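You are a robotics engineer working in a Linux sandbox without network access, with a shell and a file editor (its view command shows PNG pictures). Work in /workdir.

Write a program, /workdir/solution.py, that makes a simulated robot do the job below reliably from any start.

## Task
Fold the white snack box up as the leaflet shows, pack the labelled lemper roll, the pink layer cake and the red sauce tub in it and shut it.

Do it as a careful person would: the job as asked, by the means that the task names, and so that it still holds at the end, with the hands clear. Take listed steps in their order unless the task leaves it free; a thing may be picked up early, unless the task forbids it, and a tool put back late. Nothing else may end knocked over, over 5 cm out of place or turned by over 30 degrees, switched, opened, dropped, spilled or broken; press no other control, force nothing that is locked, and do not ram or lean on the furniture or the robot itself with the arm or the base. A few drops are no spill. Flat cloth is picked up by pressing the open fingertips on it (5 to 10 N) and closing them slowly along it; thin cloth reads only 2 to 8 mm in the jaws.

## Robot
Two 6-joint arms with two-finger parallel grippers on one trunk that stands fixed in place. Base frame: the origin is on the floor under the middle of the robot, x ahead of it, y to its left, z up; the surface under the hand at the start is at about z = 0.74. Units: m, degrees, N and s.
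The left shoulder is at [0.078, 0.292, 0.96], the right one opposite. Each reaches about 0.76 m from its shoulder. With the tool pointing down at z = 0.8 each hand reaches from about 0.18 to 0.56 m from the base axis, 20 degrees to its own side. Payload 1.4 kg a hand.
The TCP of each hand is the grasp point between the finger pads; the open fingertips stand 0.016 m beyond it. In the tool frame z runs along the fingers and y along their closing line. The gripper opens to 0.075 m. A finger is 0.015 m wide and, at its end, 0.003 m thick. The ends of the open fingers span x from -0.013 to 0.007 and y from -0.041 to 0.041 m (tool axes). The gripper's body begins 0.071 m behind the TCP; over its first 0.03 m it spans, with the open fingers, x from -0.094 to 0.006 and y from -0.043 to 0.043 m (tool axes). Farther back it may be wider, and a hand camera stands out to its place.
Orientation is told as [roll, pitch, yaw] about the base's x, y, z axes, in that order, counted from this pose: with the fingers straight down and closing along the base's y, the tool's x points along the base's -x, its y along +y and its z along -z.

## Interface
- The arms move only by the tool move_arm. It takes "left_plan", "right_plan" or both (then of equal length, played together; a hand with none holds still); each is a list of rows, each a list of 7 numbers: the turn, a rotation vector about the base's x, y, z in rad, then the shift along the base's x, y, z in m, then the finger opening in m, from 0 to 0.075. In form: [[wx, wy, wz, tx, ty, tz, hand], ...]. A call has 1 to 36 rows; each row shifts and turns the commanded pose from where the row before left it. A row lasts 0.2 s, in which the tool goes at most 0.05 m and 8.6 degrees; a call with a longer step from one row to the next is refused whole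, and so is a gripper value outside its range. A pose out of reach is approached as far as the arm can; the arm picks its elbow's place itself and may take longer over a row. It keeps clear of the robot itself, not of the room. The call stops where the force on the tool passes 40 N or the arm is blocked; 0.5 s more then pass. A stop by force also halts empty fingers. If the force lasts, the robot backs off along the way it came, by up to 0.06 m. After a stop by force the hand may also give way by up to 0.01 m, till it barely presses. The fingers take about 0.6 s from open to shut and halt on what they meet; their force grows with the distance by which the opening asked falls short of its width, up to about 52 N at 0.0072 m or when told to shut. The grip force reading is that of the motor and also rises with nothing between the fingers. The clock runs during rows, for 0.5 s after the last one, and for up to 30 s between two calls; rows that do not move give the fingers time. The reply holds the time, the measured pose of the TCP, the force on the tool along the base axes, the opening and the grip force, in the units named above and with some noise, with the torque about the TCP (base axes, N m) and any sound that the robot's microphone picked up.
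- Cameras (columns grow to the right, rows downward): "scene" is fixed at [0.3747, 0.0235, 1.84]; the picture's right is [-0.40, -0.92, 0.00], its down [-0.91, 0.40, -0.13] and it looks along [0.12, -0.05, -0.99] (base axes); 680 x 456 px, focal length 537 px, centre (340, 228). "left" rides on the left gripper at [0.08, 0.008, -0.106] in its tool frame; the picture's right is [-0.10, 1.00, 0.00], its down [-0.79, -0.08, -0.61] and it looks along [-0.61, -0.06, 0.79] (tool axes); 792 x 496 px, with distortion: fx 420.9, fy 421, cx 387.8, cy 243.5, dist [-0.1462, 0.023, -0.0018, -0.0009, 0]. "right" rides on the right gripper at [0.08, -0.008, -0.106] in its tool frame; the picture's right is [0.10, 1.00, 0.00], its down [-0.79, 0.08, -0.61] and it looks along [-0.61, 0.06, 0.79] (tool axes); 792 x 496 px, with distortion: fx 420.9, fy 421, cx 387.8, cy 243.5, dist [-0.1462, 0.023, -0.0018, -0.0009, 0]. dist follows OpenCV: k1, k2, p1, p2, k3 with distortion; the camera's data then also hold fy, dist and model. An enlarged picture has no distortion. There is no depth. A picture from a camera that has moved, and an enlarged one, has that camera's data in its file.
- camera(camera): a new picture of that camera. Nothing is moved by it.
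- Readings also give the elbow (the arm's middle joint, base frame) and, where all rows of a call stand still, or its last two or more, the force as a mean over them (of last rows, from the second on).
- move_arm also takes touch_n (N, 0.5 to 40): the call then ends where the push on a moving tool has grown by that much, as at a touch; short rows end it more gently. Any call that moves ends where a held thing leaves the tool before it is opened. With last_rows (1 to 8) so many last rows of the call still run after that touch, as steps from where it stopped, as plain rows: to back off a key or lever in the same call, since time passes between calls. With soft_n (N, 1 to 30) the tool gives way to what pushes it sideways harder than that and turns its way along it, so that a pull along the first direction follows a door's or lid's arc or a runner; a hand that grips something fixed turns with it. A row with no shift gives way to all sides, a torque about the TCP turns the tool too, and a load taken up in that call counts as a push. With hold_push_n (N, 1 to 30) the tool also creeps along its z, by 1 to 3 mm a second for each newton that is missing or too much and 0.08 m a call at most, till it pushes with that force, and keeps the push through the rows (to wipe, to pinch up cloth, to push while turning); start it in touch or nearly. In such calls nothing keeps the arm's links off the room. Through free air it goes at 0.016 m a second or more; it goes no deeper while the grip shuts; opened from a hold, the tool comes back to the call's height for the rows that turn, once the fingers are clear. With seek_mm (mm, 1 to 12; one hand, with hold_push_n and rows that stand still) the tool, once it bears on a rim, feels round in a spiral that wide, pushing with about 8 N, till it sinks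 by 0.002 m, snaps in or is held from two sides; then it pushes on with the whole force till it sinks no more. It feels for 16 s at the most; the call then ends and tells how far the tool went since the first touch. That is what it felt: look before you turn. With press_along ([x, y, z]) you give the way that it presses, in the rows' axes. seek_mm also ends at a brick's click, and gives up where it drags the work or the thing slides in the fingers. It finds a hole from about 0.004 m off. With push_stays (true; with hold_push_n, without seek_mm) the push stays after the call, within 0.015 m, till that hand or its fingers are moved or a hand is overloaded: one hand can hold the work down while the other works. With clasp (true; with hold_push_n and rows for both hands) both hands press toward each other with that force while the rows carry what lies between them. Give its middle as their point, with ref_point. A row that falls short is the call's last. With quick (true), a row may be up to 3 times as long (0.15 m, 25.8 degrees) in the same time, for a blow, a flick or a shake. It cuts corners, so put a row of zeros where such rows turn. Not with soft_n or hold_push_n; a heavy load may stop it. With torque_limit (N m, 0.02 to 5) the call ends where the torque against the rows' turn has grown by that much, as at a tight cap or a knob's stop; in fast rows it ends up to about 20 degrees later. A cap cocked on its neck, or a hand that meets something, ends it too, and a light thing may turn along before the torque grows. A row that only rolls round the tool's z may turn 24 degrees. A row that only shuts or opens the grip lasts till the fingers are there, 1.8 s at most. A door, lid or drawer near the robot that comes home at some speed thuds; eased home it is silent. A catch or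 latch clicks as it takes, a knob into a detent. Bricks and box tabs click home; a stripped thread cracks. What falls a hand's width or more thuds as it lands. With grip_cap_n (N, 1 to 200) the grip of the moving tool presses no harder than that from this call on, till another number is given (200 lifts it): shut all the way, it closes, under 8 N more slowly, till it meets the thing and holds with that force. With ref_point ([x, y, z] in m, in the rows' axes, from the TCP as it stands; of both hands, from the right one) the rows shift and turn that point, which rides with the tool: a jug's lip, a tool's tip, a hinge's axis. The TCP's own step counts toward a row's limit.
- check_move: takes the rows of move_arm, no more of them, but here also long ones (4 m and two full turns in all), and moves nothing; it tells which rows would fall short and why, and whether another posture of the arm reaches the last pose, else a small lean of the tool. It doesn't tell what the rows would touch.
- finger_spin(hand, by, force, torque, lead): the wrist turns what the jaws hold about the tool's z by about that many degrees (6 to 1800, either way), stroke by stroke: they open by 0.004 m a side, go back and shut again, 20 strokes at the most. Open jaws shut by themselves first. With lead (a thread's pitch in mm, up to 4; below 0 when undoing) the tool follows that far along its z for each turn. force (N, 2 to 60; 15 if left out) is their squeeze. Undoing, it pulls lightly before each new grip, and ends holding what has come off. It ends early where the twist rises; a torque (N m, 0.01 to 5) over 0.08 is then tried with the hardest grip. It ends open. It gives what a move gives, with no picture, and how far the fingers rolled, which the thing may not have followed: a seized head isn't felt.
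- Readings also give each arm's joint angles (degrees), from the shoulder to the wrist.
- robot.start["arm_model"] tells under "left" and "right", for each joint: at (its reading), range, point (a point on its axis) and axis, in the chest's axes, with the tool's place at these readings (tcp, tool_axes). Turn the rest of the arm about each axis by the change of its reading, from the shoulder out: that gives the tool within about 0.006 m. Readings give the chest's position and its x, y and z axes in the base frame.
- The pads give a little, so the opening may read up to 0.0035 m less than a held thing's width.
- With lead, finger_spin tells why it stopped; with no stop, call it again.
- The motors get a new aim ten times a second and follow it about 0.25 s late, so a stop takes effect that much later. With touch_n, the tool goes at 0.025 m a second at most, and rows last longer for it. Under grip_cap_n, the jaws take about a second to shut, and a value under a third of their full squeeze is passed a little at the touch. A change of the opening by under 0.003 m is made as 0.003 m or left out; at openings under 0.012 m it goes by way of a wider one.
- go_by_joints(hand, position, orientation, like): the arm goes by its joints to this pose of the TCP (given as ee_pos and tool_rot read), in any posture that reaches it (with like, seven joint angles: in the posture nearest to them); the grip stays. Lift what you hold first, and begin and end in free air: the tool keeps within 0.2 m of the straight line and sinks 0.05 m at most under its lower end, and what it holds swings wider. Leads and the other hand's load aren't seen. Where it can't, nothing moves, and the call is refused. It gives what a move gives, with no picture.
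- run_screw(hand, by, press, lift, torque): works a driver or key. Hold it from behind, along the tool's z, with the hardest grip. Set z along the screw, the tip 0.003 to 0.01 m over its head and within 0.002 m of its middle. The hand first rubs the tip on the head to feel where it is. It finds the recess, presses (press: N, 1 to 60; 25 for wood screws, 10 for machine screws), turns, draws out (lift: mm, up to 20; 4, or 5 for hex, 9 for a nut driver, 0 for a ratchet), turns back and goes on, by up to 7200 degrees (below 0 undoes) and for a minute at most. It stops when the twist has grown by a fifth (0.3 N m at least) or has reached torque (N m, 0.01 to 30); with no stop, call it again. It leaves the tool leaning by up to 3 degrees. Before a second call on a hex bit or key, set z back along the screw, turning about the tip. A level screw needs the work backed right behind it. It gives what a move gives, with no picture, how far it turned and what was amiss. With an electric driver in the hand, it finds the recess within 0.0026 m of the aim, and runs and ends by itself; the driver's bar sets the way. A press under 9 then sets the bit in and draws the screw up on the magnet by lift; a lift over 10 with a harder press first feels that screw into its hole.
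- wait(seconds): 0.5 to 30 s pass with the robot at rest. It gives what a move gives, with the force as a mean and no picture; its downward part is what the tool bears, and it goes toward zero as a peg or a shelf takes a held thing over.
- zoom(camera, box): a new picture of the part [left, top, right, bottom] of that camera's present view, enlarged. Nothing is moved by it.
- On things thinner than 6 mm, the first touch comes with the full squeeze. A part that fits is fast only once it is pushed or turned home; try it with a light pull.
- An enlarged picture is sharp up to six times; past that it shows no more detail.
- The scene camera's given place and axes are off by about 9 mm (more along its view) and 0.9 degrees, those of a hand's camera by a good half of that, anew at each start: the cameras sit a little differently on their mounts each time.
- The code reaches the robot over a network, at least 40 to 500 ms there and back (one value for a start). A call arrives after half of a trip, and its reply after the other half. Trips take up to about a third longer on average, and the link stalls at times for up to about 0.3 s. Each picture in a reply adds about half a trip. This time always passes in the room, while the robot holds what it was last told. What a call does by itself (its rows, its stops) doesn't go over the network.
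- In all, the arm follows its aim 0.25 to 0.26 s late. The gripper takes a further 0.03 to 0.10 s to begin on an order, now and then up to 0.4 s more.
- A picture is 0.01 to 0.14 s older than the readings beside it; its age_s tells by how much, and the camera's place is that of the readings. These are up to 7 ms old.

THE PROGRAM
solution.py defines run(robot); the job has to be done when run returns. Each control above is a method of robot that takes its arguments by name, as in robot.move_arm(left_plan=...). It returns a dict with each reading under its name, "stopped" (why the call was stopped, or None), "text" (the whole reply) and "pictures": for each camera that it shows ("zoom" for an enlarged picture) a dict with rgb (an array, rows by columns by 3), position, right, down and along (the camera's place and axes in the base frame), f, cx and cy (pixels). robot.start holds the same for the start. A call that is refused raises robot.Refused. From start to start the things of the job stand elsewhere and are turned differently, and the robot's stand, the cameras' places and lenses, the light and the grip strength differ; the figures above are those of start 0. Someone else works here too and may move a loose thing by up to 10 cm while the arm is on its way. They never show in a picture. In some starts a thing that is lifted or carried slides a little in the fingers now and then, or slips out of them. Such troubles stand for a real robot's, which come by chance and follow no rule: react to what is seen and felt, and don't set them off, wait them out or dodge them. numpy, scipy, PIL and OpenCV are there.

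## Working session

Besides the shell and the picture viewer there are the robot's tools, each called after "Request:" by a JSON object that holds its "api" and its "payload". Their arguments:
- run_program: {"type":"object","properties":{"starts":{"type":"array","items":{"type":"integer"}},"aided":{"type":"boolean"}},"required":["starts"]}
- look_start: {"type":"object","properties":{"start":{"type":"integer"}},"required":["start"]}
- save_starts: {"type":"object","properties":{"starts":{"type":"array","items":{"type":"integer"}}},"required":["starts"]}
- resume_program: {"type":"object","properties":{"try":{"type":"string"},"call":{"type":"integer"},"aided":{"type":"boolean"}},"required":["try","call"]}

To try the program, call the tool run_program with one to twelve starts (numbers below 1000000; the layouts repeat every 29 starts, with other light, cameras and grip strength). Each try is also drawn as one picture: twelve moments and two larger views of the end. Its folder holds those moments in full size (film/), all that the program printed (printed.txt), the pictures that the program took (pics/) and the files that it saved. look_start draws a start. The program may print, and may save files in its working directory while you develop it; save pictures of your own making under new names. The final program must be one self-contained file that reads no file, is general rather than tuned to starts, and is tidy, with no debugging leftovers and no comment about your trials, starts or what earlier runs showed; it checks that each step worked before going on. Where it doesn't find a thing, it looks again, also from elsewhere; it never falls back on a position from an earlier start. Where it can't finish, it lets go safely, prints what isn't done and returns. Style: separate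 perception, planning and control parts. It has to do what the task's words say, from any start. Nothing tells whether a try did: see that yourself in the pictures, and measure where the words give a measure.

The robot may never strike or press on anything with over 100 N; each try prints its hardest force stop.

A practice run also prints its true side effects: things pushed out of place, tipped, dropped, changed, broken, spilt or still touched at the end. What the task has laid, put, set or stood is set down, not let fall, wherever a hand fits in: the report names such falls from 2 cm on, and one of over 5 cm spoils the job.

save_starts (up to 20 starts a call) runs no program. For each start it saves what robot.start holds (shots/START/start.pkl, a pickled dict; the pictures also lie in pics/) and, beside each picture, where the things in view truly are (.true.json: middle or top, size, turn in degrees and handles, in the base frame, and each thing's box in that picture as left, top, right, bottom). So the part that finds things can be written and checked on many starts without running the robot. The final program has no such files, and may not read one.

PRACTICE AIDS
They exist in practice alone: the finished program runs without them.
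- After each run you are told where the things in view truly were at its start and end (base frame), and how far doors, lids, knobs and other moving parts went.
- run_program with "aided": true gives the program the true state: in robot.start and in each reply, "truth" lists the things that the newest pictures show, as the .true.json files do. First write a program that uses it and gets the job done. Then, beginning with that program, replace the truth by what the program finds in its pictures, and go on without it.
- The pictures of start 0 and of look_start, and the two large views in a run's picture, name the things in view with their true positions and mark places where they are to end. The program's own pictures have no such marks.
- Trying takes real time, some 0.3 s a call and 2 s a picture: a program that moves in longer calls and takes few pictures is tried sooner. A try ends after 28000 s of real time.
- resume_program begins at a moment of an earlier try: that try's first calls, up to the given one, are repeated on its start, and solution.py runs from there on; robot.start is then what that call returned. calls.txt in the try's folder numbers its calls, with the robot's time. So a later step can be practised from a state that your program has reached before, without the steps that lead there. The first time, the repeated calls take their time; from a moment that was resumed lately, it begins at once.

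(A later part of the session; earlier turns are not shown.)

```bash
cd /workdir; cat src/d_plan.py
```

```text
# ----------------------------------------------------------------------------
# Planning: poses, reach and clearance
# ----------------------------------------------------------------------------
class Setback(Exception):
    """A step that didn't go as planned; it may be tried again."""


OPEN = 0.075
HAND_AT = {-1: 'left', 1: 'right'}
TIP = vec(-1.5, 0, 16) * MM
PLATE = vec(12, 0, -66) * MM


class Aim:
    """A pose for a hand: the tool point `offset` lies at `point` and pushes with `force` and `moment`."""

    def __init__(self, point, axes, opening, offset=TIP, force=0 * Z, moment=0 * Z):
        self.point, self.axes, self.opening = point, axes, opening
        self.offset, self.force, self.moment = offset, force, moment

    def but(self, **changes):
        return Aim(**{**vars(self), **changes})

    def shifted(self, shift):
        return self.but(point=self.point + shift)

    def turned(self, centre, axis, degrees):
        R = turn(axis, degrees)
        return self.but(point=centre + R @ (self.point - centre), axes=R @ self.axes)

    def relaxed(self):
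        return self.but(force=0 * Z, moment=0 * Z)

    def withdrawn(self, distance):
        return self.relaxed().shifted(-distance * self.axes[:, 2])

    def towards(self, other, share):
        mixed = {k: v + share * (vars(other)[k] - v) for k, v in vars(self).items()}
        return Aim(**{**mixed, 'axes': exp_rot(share * log_rot(other.axes @ self.axes.T)) @ self.axes})

    def joints(self, hand):
        return inverse(hand, self.point - self.axes @ self.offset, self.axes)

    def torques(self, hand, q):
        return jacobian(hand, q).T @ np.r_[self.force, self.moment + np.cross(self.axes @ self.offset, self.force)]

    def command(self, hand, q):
        """The joint angles to ask for, so that the soft joints stand at q and give the force."""
        if not (self.force.any() or self.moment.any()):
            return q
        return q + self.torques(hand, q) * (1 / JOINT_STIFFNESS + JOINT_GIVE)


def aim_of(hand, q, opening):
    p, R = forward(hand, q)
    return Aim(p + R @ TIP, R, opening)


def pad(opening, side):
    """The end of one finger's pad in the tool frame; side is the sign of that finger's y."""
    return TIP + Y * side * opening / 2


def pointing(heading, lean):
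    """The direction that is `lean` degrees from straight down toward a level heading."""
    return unit(heading) * sind(lean) - Z * cosd(lean)


def reach_margin(hand, aims):
    """The least joint margin over some aims and over the commands that their forces take."""
    margins = []
    for aim in aims:
        q = aim.joints(hand)
        margins += [joint_margin(q)] + ([] if q is None else [joint_margin(aim.command(hand, q))])
    return min(margins)


def drawn_in(hand, aim):
    """An aim and its stand-ins ever nearer to the shoulder, for a pose at the end of the arm's reach."""
    return (aim.shifted(-back * outward(hand, aim.point)) for back in np.arange(0, 0.025, 0.003))


def trunk_margin(hand, q, opening):
    """How far the hand and wrist stay ahead of the space that the robot keeps for its own trunk."""
    corners = np.vstack(robot_pieces(hand, q, opening)[:-2])
    return np.min(corners[corners[:, 2] < 1.03, 0], initial=1.0) - 0.18


def feasible(hand, aims, obstacles=None, clearance=0.003):
    if reach_margin(hand, aims) < 5:
        return False
    poses = [(aim, aim.joints(hand)) for aim in aims]
    return (all(trunk_margin(hand, aim.command(hand, q), aim.opening) > 0.015 for aim, q in poses) and
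            (obstacles is None
             or all(room(hand, q, aim.opening, obstacles, clearance) >= clearance for aim, q in poses)))


def gap(pieces, points, beyond=0.06):
    """How near convex pieces come to points; anything farther than `beyond` counts as that far."""
    least = beyond
    for corners in pieces:
        near = points[((points > corners.min(0) - least) & (points < corners.max(0) + least)).all(1)]
        if len(near):
            planes = ConvexHull(corners).equations
            least = min(least, (near @ planes[:, :3].T + planes[:, 3]).max(1).min())
    return least


def rest_aim(hand):
    return Aim(vec(0.27, 0.40 * SIDE[hand], 0.93), TOOL_DOWN, OPEN)


def raised_aim(hand):
    """Here an arm is clear of the sight of a scene camera that stands low at its side."""
    return aim_of(hand, np.radians([15, -20, 90, 60, 90, 0]), OPEN)


def lookout_aim(hand):
    return Aim(vec(0.34, 0.15 * SIDE[hand], 0.95), tool_frame(pointing(X, 10), x=turn(Z, 20 * SIDE[hand]) @ -X), OPEN)


def room(hand, q, opening, obstacles, beyond=0.06):
    """How far an arm stays from the table and from some points."""
    pieces = robot_pieces(hand, q, opening)
    return min(gap(pieces, obstacles, beyond), np.vstack(pieces)[:, 2].min() - TABLE)


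def outward(hand, point):
    return unit(level(point - SHOULDER[hand]))


def plan_travel(hand, start, goal, obstacles, wanted=0.02):
    """The aims of a way through free air: the first one that keeps clear, else the clearest."""
    def raised(aim, height):
        options = [aim.shifted(height * Z - back * outward(hand, aim.point))
                   for back in (0, 0.04, 0.08, 0.12)]
        return [a for a in options if reach_margin(hand, [a]) > 3][:1]

    def clearance(way):
        joints = [aim.joints(hand) for aim in [start] + way]
        opening = max(start.opening, goal.opening)
        ends = [room(hand, q, opening, obstacles) for q in (joints[0], joints[-1])]
        least = wanted
        for a, b in zip(joints, joints[1:]):
            for share in np.linspace(0, 1, 2 + int(abs(b - a).max() / 0.12))[1:]:
                q = a + (b - a) * share
                allowed = [end + 0.03 * abs(q - e).max() - 0.003 for end, e in zip(ends, (joints[0], joints[-1]))]
                least = min(least, room(hand, q, opening, obstacles) + wanted - min(wanted, *allowed))
        return least

    start, goal = (next((a for a in drawn_in(hand, aim.relaxed()) if reach_margin(hand, [a]) > 0), None)
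                   for aim in (start, goal))
    if start is None or goal is None:
        raise Setback('a pose is out of reach of the %s hand' % hand)
    ways = [[]] + [raised(start, a) * (a > 0) + middle + raised(goal, b) * (b > 0)
                   for middle in ([], [rest_aim(hand)])
                   for a, b in ((0, 0.06), (0.06, 0), (0.06, 0.06), (0, 0.14), (0.14, 0), (0.14, 0.14), (0.24, 0.24))]
    best = (-np.inf, [])
    for way in ways:
        best = max(best, (clearance(way + [goal]), way + [goal]), key=lambda pair: pair[0])
        if best[0] >= wanted:
            break
    return best[1]


def plan_survey(hand, carton):
    """Poses from which a hand's camera sees the flat blank, as unlike each other as may be."""
    s = SIDE[hand]
    middle = vec(np.clip(carton.centre[0], 0.40, 0.46), s * np.clip(s * carton.centre[1], -0.08, 0.2), TABLE)
    aims = [Aim(middle + vec(dx, dy * s, z), tool_frame(pointing(heading, lean), x=turn(Z, roll * s) @ -X), OPEN)
            for dx, dy, z, heading, lean, roll in ((-0.07, 0.04, 0.12, X, 0, 0), (-0.02, 0.10, 0.09, -s * Y, 20, -60),
                                                   (-0.02, 0.02, 0.07, X, 25, 20),
                                                   (-0.04, -0.02, 0.08, -s * Y, 15, -10),
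                                                   (0.0, 0.12, 0.10, -s * Y, 5, -100))]
    return [aim for aim in aims if feasible(hand, [aim])]


# ----------------------------------------------------------------------------
# Planning: strokes that fold the card
# ----------------------------------------------------------------------------
WORK_PLACE = Carton((0.43, 0.0), 270)


class Bench:
    """The places at which the box is worked on. On side 1 the flat blank has its lid to the robot's right;
    side -1 is the mirror image. `setback` brings the unfolded box nearer to the robot."""

    def __init__(self, side, setback):
        self.side = side
        self.flat = self.place(0.45 - setback, 0.0, 180)
        self.tipped = self.place(0.47 - min(setback, 0.025), 0.15, 148).lying_on('back')
        self.level = self.place(0.44 - min(setback, 0.055), 0.03, 160)
        self.turned = self.place(0.44 - min(setback, 0.02), 0.05, 243)

    def place(self, x, y, yaw):
        return Carton((x, y * self.side), 90 + self.side * (yaw - 90))


def back_wall_hold(carton, side):
    """The open fingertips keep the back wall flat on the table."""
    heading = turn(Z, 7 * side) @ -carton.axes[:, 1]
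    return Aim(carton.at(30 * side, 88, 3), tool_frame(pointing(heading, 20), x=heading), OPEN, force=-20 * Z)


def plan_raising(carton, side, squeeze):
    """The end of one pad bears on the front wall's cut edge and raises the base by friction. An edge that is
    off the table already is taken farther up the pad."""
    push, opening, start = carton.axes[:, 1], 0.03, max(carton.bends['back'], 0)
    axes = tool_frame(pointing(push, 15), x=side * carton.axes[:, 0])
    offset = front_pad(carton, axes, opening) - min(2 * start, 4) * MM * Z
    aims = []
    for t in np.linspace(start, 62, 9):
        tipped = carton.lying_on('back').bent({'back': t})
        lift = np.interp(t, (start, start + 14, 45, 60), (0, 2.2, 2.15, 1.9))
        force = vec(0, np.interp(t, (30, 60), (squeeze, squeeze - 2)), lift)
        aims.append(Aim(tipped.on('front', 35 * side, -126, 0), axes, opening, offset,
                        tipped.frames()['base'][0] @ force))
    return aims


def front_grip(carton, side, y=-74, opening=0.0, tilt=0.0):
    """The hand that raised the base has the front wall, beside the notch."""
    return pinch(carton, 'front', -40 * side, y, 25 * side, side, opening, tilt)


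def plan_leading(side, start, end, count, press, pivot=61.5):
    """The hand on the front wall leads the box from one state to another and presses its line y = pivot down."""
    aims = []
    for share in np.linspace(0, 1, count + 1)[1:]:
        carton = start.towards(end, share)
        aim = front_grip(carton, side)
        aims.append(aim.but(force=-press * Z, moment=np.cross(carton.at(0, pivot) - aim.point, -press * Z)))
    return aims


def lid_hold(bench):
    """Shut fingertips keep the lid from sliding away."""
    side, carton = bench.side, bench.tipped
    return Aim(carton.at(-25 * side, 205, 3), leaning(carton, side, -12, -21, 90), 0.0, force=-12 * Z)


def plan_tipping(bench):
    """Against the held lid the base is pushed past upright. Twisted there instead, it might give at the front wall."""
    push = bench.tipped.axes[:, 1]
    return [front_grip(bench.tipped.bent({'back': angle}), bench.side).but(force=force * push - 4 * Z)
            for angle, force in ((56, 4.5), (66, 4.7), (78, 3.5), (88, 2.8), (97, 2.1))]


def plan_overfolding(bench):
    """The base is laid far over toward the lid, for a wall springs back by almost half."""
    return plan_leading(bench.side, bench.tipped.bent({'back': 77}), bench.tipped.bent({'back': 148}), 6, 5)


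def plan_front_wall(bench):
    """The base comes down on the table again, and the front wall is bent past upright."""
    side, level = bench.side, bench.level.lying_on('back').bent({'back': 45})
    halfway = bench.tipped.towards(level, 0.45).bent({'back': 85})
    return (plan_leading(side, bench.tipped.bent({'back': 148}), halfway, 3, 0.5)
            + plan_leading(side, halfway, level, 2, 0)
            + plan_leading(side, bench.level, bench.level.bent({'front': 45}), 1, 4, 40)
            + plan_leading(side, bench.level.bent({'front': 45}), bench.level.bent({'front': 118}), 4, 3, 40))


def plan_turning(bench):
    upright = {'front': 90}
    return (plan_leading(bench.side, bench.level.bent({'front': 118}), bench.level.bent(upright), 2, 2, 0)
            + plan_leading(bench.side, bench.level.bent(upright), bench.turned.bent(upright), 6, 0.5, -61.5))


def plan_counter(hold, aims, grip_of_table=0.15):
    """The holding hand's aims: it takes that part of the other hand's level force which the table doesn't."""
    out = []
    for aim in aims:
        size = np.linalg.norm(level(aim.force)) + 1e-9
        out.append(hold.but(force=hold.force - level(aim.force) * max(1 + grip_of_table * hold.force[2] / size, 0)))
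    return out


def pinch(carton, name, x, y, slant, camera, opening=0.0, tilt=0.0):
    """Fingertips on a panel's point (x, y), pointing at its crease, slanted in its plane and tilted out of it."""
    R, panel = carton.frames()[name][0], PANELS[name]
    side = X if panel.away[1] else Y
    along = R @ turn(panel.axis, tilt) @ (-panel.away * cosd(slant) - side * sind(slant))
    return Aim(carton.on(name, x, y), tool_frame(along, x=camera * (R @ side)), opening)


def leaning(carton, side, inward, forward, roll=0.0):
    """Tool axes for a hand that comes from one side and from the front; unrolled, its camera is at the front."""
    along = carton.axes @ vec(-side * np.tan(np.radians(inward)), np.tan(np.radians(forward)), -1)
    return tool_frame(along, x=carton.axes @ vec(side * sind(roll), -cosd(roll), 0))


FINGER_RIBS = np.vstack([np.linspace(FINGER[0][i], FINGER[0][j], 38) for i, j in ((0, 4), (2, 5), (1, 6), (3, 7))]) * MM


def touch(carton, name, x, y, axes, force, opening=0.0, offset=TIP):
    """The finger that `offset` is on, or both, push on a panel's outer face, with the tip over its point (x, y)."""
    R, t = carton.frames()[name]
    aim = Aim(carton.on(name, x, y, 0), axes, opening, offset, force * R[:, 2])
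    ribs = np.vstack([(FINGER_RIBS + Y * opening / 2) * vec(1, s, 1) for s in (1, -1) if s * offset[1] >= 0])
    ribs = ((ribs - offset) @ axes.T + aim.point - t) @ R / MM
    hull = PANELS[name].hull.astype(np.float32)
    depth = max([0] + [z for u, v, z in ribs if cv2.pointPolygonTest(hull, (float(u), float(v)), False) >= 0])
    return aim.shifted(-depth * MM * R[:, 2])


def front_pad(carton, axes, opening):
    return pad(opening, -np.sign(axes[:, 1] @ carton.axes[:, 1]))


def with_run_out(aims, before, after, back):
    """A stroke with a way in, a second's rest at its end and a way out."""
    end = aims[-1].relaxed()
    way_out = [end, end.shifted(after), end.shifted(after).withdrawn(back)]
    return [aims[0].relaxed().shifted(before)] + aims + aims[-1:] * 5 + way_out


def plan_front_ear(carton, side):
    """An ear springs back by almost half, so it is pushed round till it lies on its wall."""
    ear, back = ('front ear', side), carton.axes[:, 1]
    aims = [touch(carton.bent({ear: t}), ear, side * 127, -89.5, leaning(carton, side, 30, 15), 3.3)
            for t in (0, 30, 60, 90, 120, 150, 174)]
    return with_run_out(aims, -0.012 * back, 0.01 * back, 0.08)


def plan_back_ear(carton, side):
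    """The back wall is not held: it follows the finger forward and then backward."""
    ear, back = ('back ear', side), carton.axes[:, 1]
    stations = ((0, carton.bends['back'], 46, 28), (20, 85, 46, 30), (55, 88, 44, 34), (90, 85, 40, 40),
                (120, 78, 37, 40), (145, 70, 34, 41), (170, 62, 32, 42))
< truncated lines 333-504 >
...de_lookout(carton, side):
    """From here the hand's camera sees the lid from its end, against the table."""
    return Aim(carton.at(side * 170, 0, 130), leaning(carton, side, 15, 0, 90), OPEN)


# ----------------------------------------------------------------------------
# Planning: sliding the flat blank
# ----------------------------------------------------------------------------
FOLLOWS = 0.75  # the share of the fingertips' way that the blank goes along with
SLIDE_SPOTS = [(sx * x, y) for sx in (1, -1)
               for x, y in ((20, -95), (60, -102), (60, -35), (60, 35), (60, 95), (62, 152), (62, 218),
                            (10, 230), (45, 275), (130, -35), (130, 35), (205, -30), (205, 30), (114, 195))]


def blank_insets():
    """How far each point of the flat blank lies inside its outline; the base's middle is at (320, 320)."""
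    mask = np.zeros((640, 640), np.uint8)
    for panel in PANELS.values():
        cv2.fillConvexPoly(mask, (panel.hull[:, ::-1] + 320).round().astype(np.int32), 1)
    return cv2.distanceTransform(cv2.morphologyEx(mask, cv2.MORPH_CLOSE, round_kernel(2)), cv2.DIST_L2, 5)


BLANK_INSETS = blank_insets()


def stays_on_blank(point, start, led):
    """Whether a fingertip is still on the blank, which lags behind the place that it is led to."""
    places = [start.towards(led, share).local(point)[:2] for share in (FOLLOWS - 0.15, 1)]
    return all(BLANK_INSETS[tuple(np.clip(place + 320, 0, 639).astype(int))] > 10 for place in places)


def plan_slide_way(carton, goal, tabletop):
    """The places through which the blank goes to its goal, clear of what stands behind it."""
    count = int(max(abs(wrap(goal.yaw - carton.yaw)) / 8, np.linalg.norm(goal.centre - carton.centre) / 0.03)) + 1
    way = [carton.towards(goal, k / count) for k in range(1, count + 1)]
    return [carton] + [Carton(c.centre - tabletop.overrun(c) * X, c.yaw) for c in way]


def pressing_aims(hand, way, spot):
    """Shut fingertips press on a spot of the blank and pull it along against the table's friction."""
    points, aims = [carton.at(*spot, 3) for carton in way], []
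    for before, point in zip(points[:1] + points, points):
        out = outward(hand, point)
        lean = np.interp((point - SHOULDER[hand]) @ out, (0.25, 0.42, 0.62), (-12, 0, 35))
        pull = (point - before) / max(np.linalg.norm(point - before), 0.005)
        aims.append(Aim(point, tool_frame(pointing(out, lean), x=-out), 0.0, force=2.3 * pull - 6 * Z))
    return aims


def slide_stroke(hand, way, spot, tabletop):
    """The pressing aims, for as far along the way as the hand can keep to the spot."""
    aims = pressing_aims(hand, way, spot)
    good = [tabletop.inset(a.point) > 0.02 and stays_on_blank(a.point, way[0], led)
            and feasible(hand, [a, a.withdrawn(0.03)])
            for a, led in zip(aims, way)]
    return aims[:(good + [False]).index(False)]


def plan_slide(way, tabletop):
    """Both hands' aims for the longest stroke along the way; they must be far apart to turn the blank."""
    options = {hand: [slide_stroke(hand, way, spot, tabletop) for spot in SLIDE_SPOTS] for hand in HANDS}
    pairs = []
    for left in options['left']:
        for right in options['right']:
            spans = [a.point - b.point for a, b in zip(left, right)]
            count = ([np.linalg.norm(span) > 0.2 and span[1] > 0.14 for span in spans] + [False]).index(False)
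            if count > 1:
                pairs.append((count, min(min(span[1] for span in spans[:count]), 0.3), left[:count], right[:count]))
    for _, _, left, right in sorted(pairs, key=lambda pair: pair[:2], reverse=True):
        if all(gap(robot_pieces('left', a.joints('left'), 0),
                   piece_points(robot_pieces('right', b.joints('right'), 0))) > 0.04
               for a, b in zip(left, right)):
            return {'left': left, 'right': right}
    return None


def plan_drag(way, tabletop):
    """One hand's aims for drawing the blank along a way without a turn, from as near to its middle as may be."""
    for spot in sorted(SLIDE_SPOTS, key=lambda spot: np.hypot(spot[0], spot[1] - 60)):
        hand, aims = max(((hand, slide_stroke(hand, way, spot, tabletop)) for hand in HANDS),
                         key=lambda pair: len(pair[1]))
        if len(aims) > min(2, len(way) - 1):
            return {hand: aims[:6]}
    raise Setback('no hand can get at the blank')


def swept_points(carton, bench, tabletop):
    """Where the box and the hands will come near the table while it is brought to the bench and folded."""
    walls = {'front': 90, 'back': 60}
    legs = ((bench.flat.lying_on('back').bent({'back': 45}), bench.tipped.bent({'back': 60})),
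            (bench.tipped.bent({'back': 60}), bench.tipped.bent({'back': 138})),
            (bench.level.bent(walls), bench.turned.bent(walls)), (bench.turned.bent(walls), WORK_PLACE.bent(walls)))
    states = plan_slide_way(carton, bench.flat, tabletop) + [a.towards(b, t) for a, b in legs
                                                             for t in np.linspace(0, 1, 7)]
    points = [carton_points(state) for state in states]
    for side, hand in HAND_AT.items():
        under = plan_side_wall(WORK_PLACE.bent(walls), side)[0]
        for aim in plan_back_ear(WORK_PLACE.bent(walls), side)[:3] + [under, under.shifted(-0.035 * side * Y)]:
            points.append(piece_points(robot_pieces(hand, aim.joints(hand), aim.opening)[:8]))
    points = np.vstack(points)
    return points[points[:, 2] < TABLE + 0.042]


# ----------------------------------------------------------------------------
# Planning: moving the snacks
# ----------------------------------------------------------------------------
GRASP = vec(-2, 0, 8) * MM
HOVER = 0.065
# Ways into the box that leave room for the hand: x, y, the hand's heading from the box's y, its lean and its tilt.
SLOTS = {'lemper roll': ((-24, 24, 2, 38, 0), (-24, 22, 1, 34, 0)),
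         'layer cake': ((-24, -20, 0, 21, 0), (-24, -19, 0, 25, 0)),
         'sauce tub': ((49, 6, -19, 31, -3), (48, 4, 100, 7, -13))}


class Grip:
    """How a hand has a snack: its heading from the snack's length, its lean that way, its tilt across it,
    and how far it stays short of the snack's middle."""

    def __init__(self, hand, heading, lean, tilt=0.0, short=0.0):
        self.hand, self.heading, self.lean, self.tilt, self.short = hand, heading, lean, tilt, short

    def by_ends(self, snack):
        return not snack.round and abs(sind(self.heading)) > 0.75

    def width(self, snack):
        return snack.size[int(self.by_ends(snack))]

    def aim(self, snack, spare):
        """The aim on a snack, with the fingers `spare` wider than it."""
        ahead = turn(Z, snack.yaw + self.heading) @ Y
        axes = turn(ahead, self.tilt) @ tool_frame(pointing(ahead, self.lean), x=-ahead)
        height = 0.0165 + 0.03 * abs(sind(self.tilt))
        return Aim(snack.foot + height * Z - self.short * ahead, axes,
                   float(np.clip(self.width(snack) + spare, 0, OPEN)), GRASP)

    def shut(self, snack):
        """Soft food gives most along its length; taken by its ends, it is squeezed by a set amount at the most."""
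        return self.aim(snack, -0.005 if self.by_ends(snack) else -OPEN)

    def hold(self, snack):
        """Fingers that are told to shut go on closing as a snack gives; on its sides they get a limit."""
        return self.shut(snack) if self.by_ends(snack) else self.aim(snack, -snack.give)

    def bite(self, snack):
        """How far the higher fingertip comes down the snack's side."""
        aim = self.aim(snack, 0)
        tips = [aim.point + aim.axes @ (pad(aim.opening, side) - aim.offset) for side in (1, -1)]
        return snack.foot[2] + snack.size[2] - max(tip[2] for tip in tips)

    def held(self, snack, aim):
        """The snack as it lies in a hand that is at an aim."""
        moved = snack.at(snack.foot, bearing(-aim.axes[:, 0]) - 90 - self.heading)
        return moved.at(moved.foot + aim.point - self.shut(moved).point, moved.yaw)

    def approach(self, snack):
        aim = self.aim(snack, 0.036)
        return [aim.withdrawn(d) for d in (HOVER, HOVER / 2, 0)]

    def carry(self, stations):
        """Aims through places of the snack; the wrist turns the way that its range allows."""
        def roll(snack):
            return wrap(snack.yaw + self.heading + 90 - bearing(snack.foot - SHOULDER[self.hand]))

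        aims = []
        for a, b in zip(stations, stations[1:]):
            count = 1 + int(max(np.linalg.norm(b.foot - a.foot) / 0.045, abs(roll(b) - roll(a)) / 25))
            for share in np.linspace(0, 1, count + 1)[1:]:
                foot = a.foot + share * (b.foot - a.foot)
                yaw = roll(a) + share * (roll(b) - roll(a)) + bearing(foot - SHOULDER[self.hand]) - 90 - self.heading
                aims.append((a.at(foot, yaw), self.hold(a.at(foot, yaw))))
        return aims

    def can_carry(self, stations, obstacles):
        carried = self.carry(stations)
        return (feasible(self.hand, [aim for _, aim in carried], obstacles, 0.001) and
                all(gap([snack.placed(snack.body)], obstacles, 0.004) >= 0.004 for snack, _ in carried[:-1]))

    def passes(self, stations, points, berth):
        """Whether the arm keeps a berth from some points on its way through the stations."""
        return all(gap(robot_pieces(self.hand, aim.joints(self.hand), aim.opening), points, berth) >= berth
                   for _, aim in self.carry(stations))


def lifted(snack, height):
    return snack.at(vec(*snack.foot[:2], TABLE + height), snack.yaw)


def hands_for(snack):
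    return sorted(HANDS, key=lambda hand: np.linalg.norm(snack.foot - SHOULDER[hand]))


def packing_grips(snack, obstacles):
    """The grips on a snack that will also fit into the box, each with its slot."""
    for hand in hands_for(snack):
        for slot in SLOTS[snack.name]:
            handy = bearing(outward(hand, snack.foot)) - 90 - snack.yaw
            for heading in ([handy + d for d in (0, 30, -30, 60, -60, 90, -90)] if snack.round else (90, 270)):
                grip = Grip(hand, heading, *slot[3:])
                if feasible(hand, grip.approach(snack), obstacles):
                    yield grip, slot[:3]


def surely_packable(snack, obstacles):
    """Whether there is a grip for packing a snack even if it comes to stand a little off its place."""
    return all(any(packing_grips(snack.at(snack.foot + shift * X, snack.yaw + twist), obstacles))
               for shift, twist in ((-0.008, 4), (-0.008, -4), (0.008, 0)))


def plan_packing(snack, carton, obstacles, skip=0):
    """A grip and the snack's stations: low to the box, up, over its wall and down into the snack's slot."""
    for grip, (x, y, heading) in islice(packing_grips(snack, obstacles), skip, None):
        yaw = carton.yaw + heading - grip.heading
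        over, within, slot = (snack.at(carton.at(x, y - back, z), yaw) for back, z in ((20, 0), (8, 40), (0, 3)))
        asides = [snack.at(carton.at(-x * SIDE[grip.hand], y), yaw) for x, y in ((165, -25), (200, -35))] + [snack]
        for berth, high, aside, low in product((0.025, 0.012), (0.1, 0.082), asides, (0.015, 0.048)):
            stations = [snack, lifted(snack, low), lifted(aside, low), lifted(aside, high),
                        lifted(over, high), within, slot]
            if grip.can_carry(stations, obstacles) and grip.passes(stations[:4], carton_points(carton), berth):
                return grip, stations
    return None


def any_grips(snack, obstacles):
    """All grips that reach a snack: those by its ends and the squarest first."""
    headings = ([(h, 0) for h in range(0, 360, 30)] if snack.round else
                [(h + d, abs(d) / 8) for h in (90, 270) for d in (0, 12, -12)]
                + [(h + d, abs(d) / 15 + 6) for h in (0, 180) for d in (0, 15, -15, 30, -30)])
    postures = ([(lean, tilt, 0) for lean in (-30, -15, 0, 15, 28, 38, 46) for tilt in (0, 6, -6, 12, -12)]
                + [(49, 0, share) for share in (0, 0.5, 0.85)])
    grips = [(cost + abs(tilt) / 10 + abs(lean - 15) / 25 + 24 * share ** 2 + rank,
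              Grip(hand, heading, lean, tilt, share * snack.size[int(abs(sind(heading)) < 0.75)] / 2))
             for rank, hand in enumerate(hands_for(snack)) for heading, cost in headings
             for lean, tilt, share in postures]
    return (grip for _, grip in sorted(grips, key=lambda pair: pair[0])
            if grip.bite(snack) > 0.006 and feasible(grip.hand, grip.approach(snack), obstacles))


def crowding(feet, swept, others):
    """How far places fall short of leaving room for the work and for fingers between the snacks."""
    short = np.maximum(0.05 - cKDTree(swept[:, :2]).query(feet[..., :2])[0], 0)
    return short + sum(np.maximum(0.095 - np.linalg.norm(feet - other.foot, axis=-1), 0) for other in others)


def lowest_way(grip, snack, parked, obstacles):
    """Stations from one place to another: just off the bare table, but well above anything that lies on it."""
    for height, clearance in ((0.012, 0.02), (0.03, 0.02), (0.045, 0.004)):
        stations = [snack, lifted(snack, height), lifted(parked, height), parked]
        passage = np.vstack([station.placed(station.body) for station in stations[1:3]])
        if gap([passage], obstacles) >= clearance and grip.can_carry(stations, obstacles):
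            return stations
    return None


def plan_parking(snack, others, swept, tabletop, obstacles, skip=0):
    """A grip and the stations that bring a snack to a free place, turned so that it can be packed from there."""
    feet = MAP_POINTS[::4, ::4].reshape(-1, 3)
    known = tabletop.bare[tabletop.cells(feet)] | (np.linalg.norm(feet - snack.foot, axis=1) < 0.06)
    feet = feet[known & (tabletop.inset(feet) > 0.04) & (cKDTree(obstacles).query(feet)[0] > 0.045)]
    grips = list(islice(any_grips(snack, obstacles), 12 + 2 * skip))
    for grip in grips[2 * skip:] + grips[:2 * skip]:
        out = np.linalg.norm(level(feet - SHOULDER[grip.hand]), axis=1)
        cost = (20 * crowding(feet, swept, others) + 0.3 * np.linalg.norm(feet - snack.foot, axis=1)
                + 2 * np.maximum(abs(out - 0.42) - 0.12, 0)
                + 3 * np.maximum(0.07 - tabletop.inset(feet), 0) + 99 * (out > 0.61))
        for foot in feet[np.argsort(cost)[:40]]:
            for twist in (0, 30, -30, 60, -60):
                yaw = bearing(foot - SHOULDER[grip.hand]) + twist * SIDE[grip.hand] - 90
                for parked in (snack.at(foot, yaw + flip) for flip in ([-grip.heading] if snack.round else (90, 270))):
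                    if feasible(grip.hand, grip.approach(parked), obstacles) and surely_packable(parked, obstacles):
                        stations = lowest_way(grip, snack, parked, obstacles)
                        if stations:
                            return grip, stations
    return None
```

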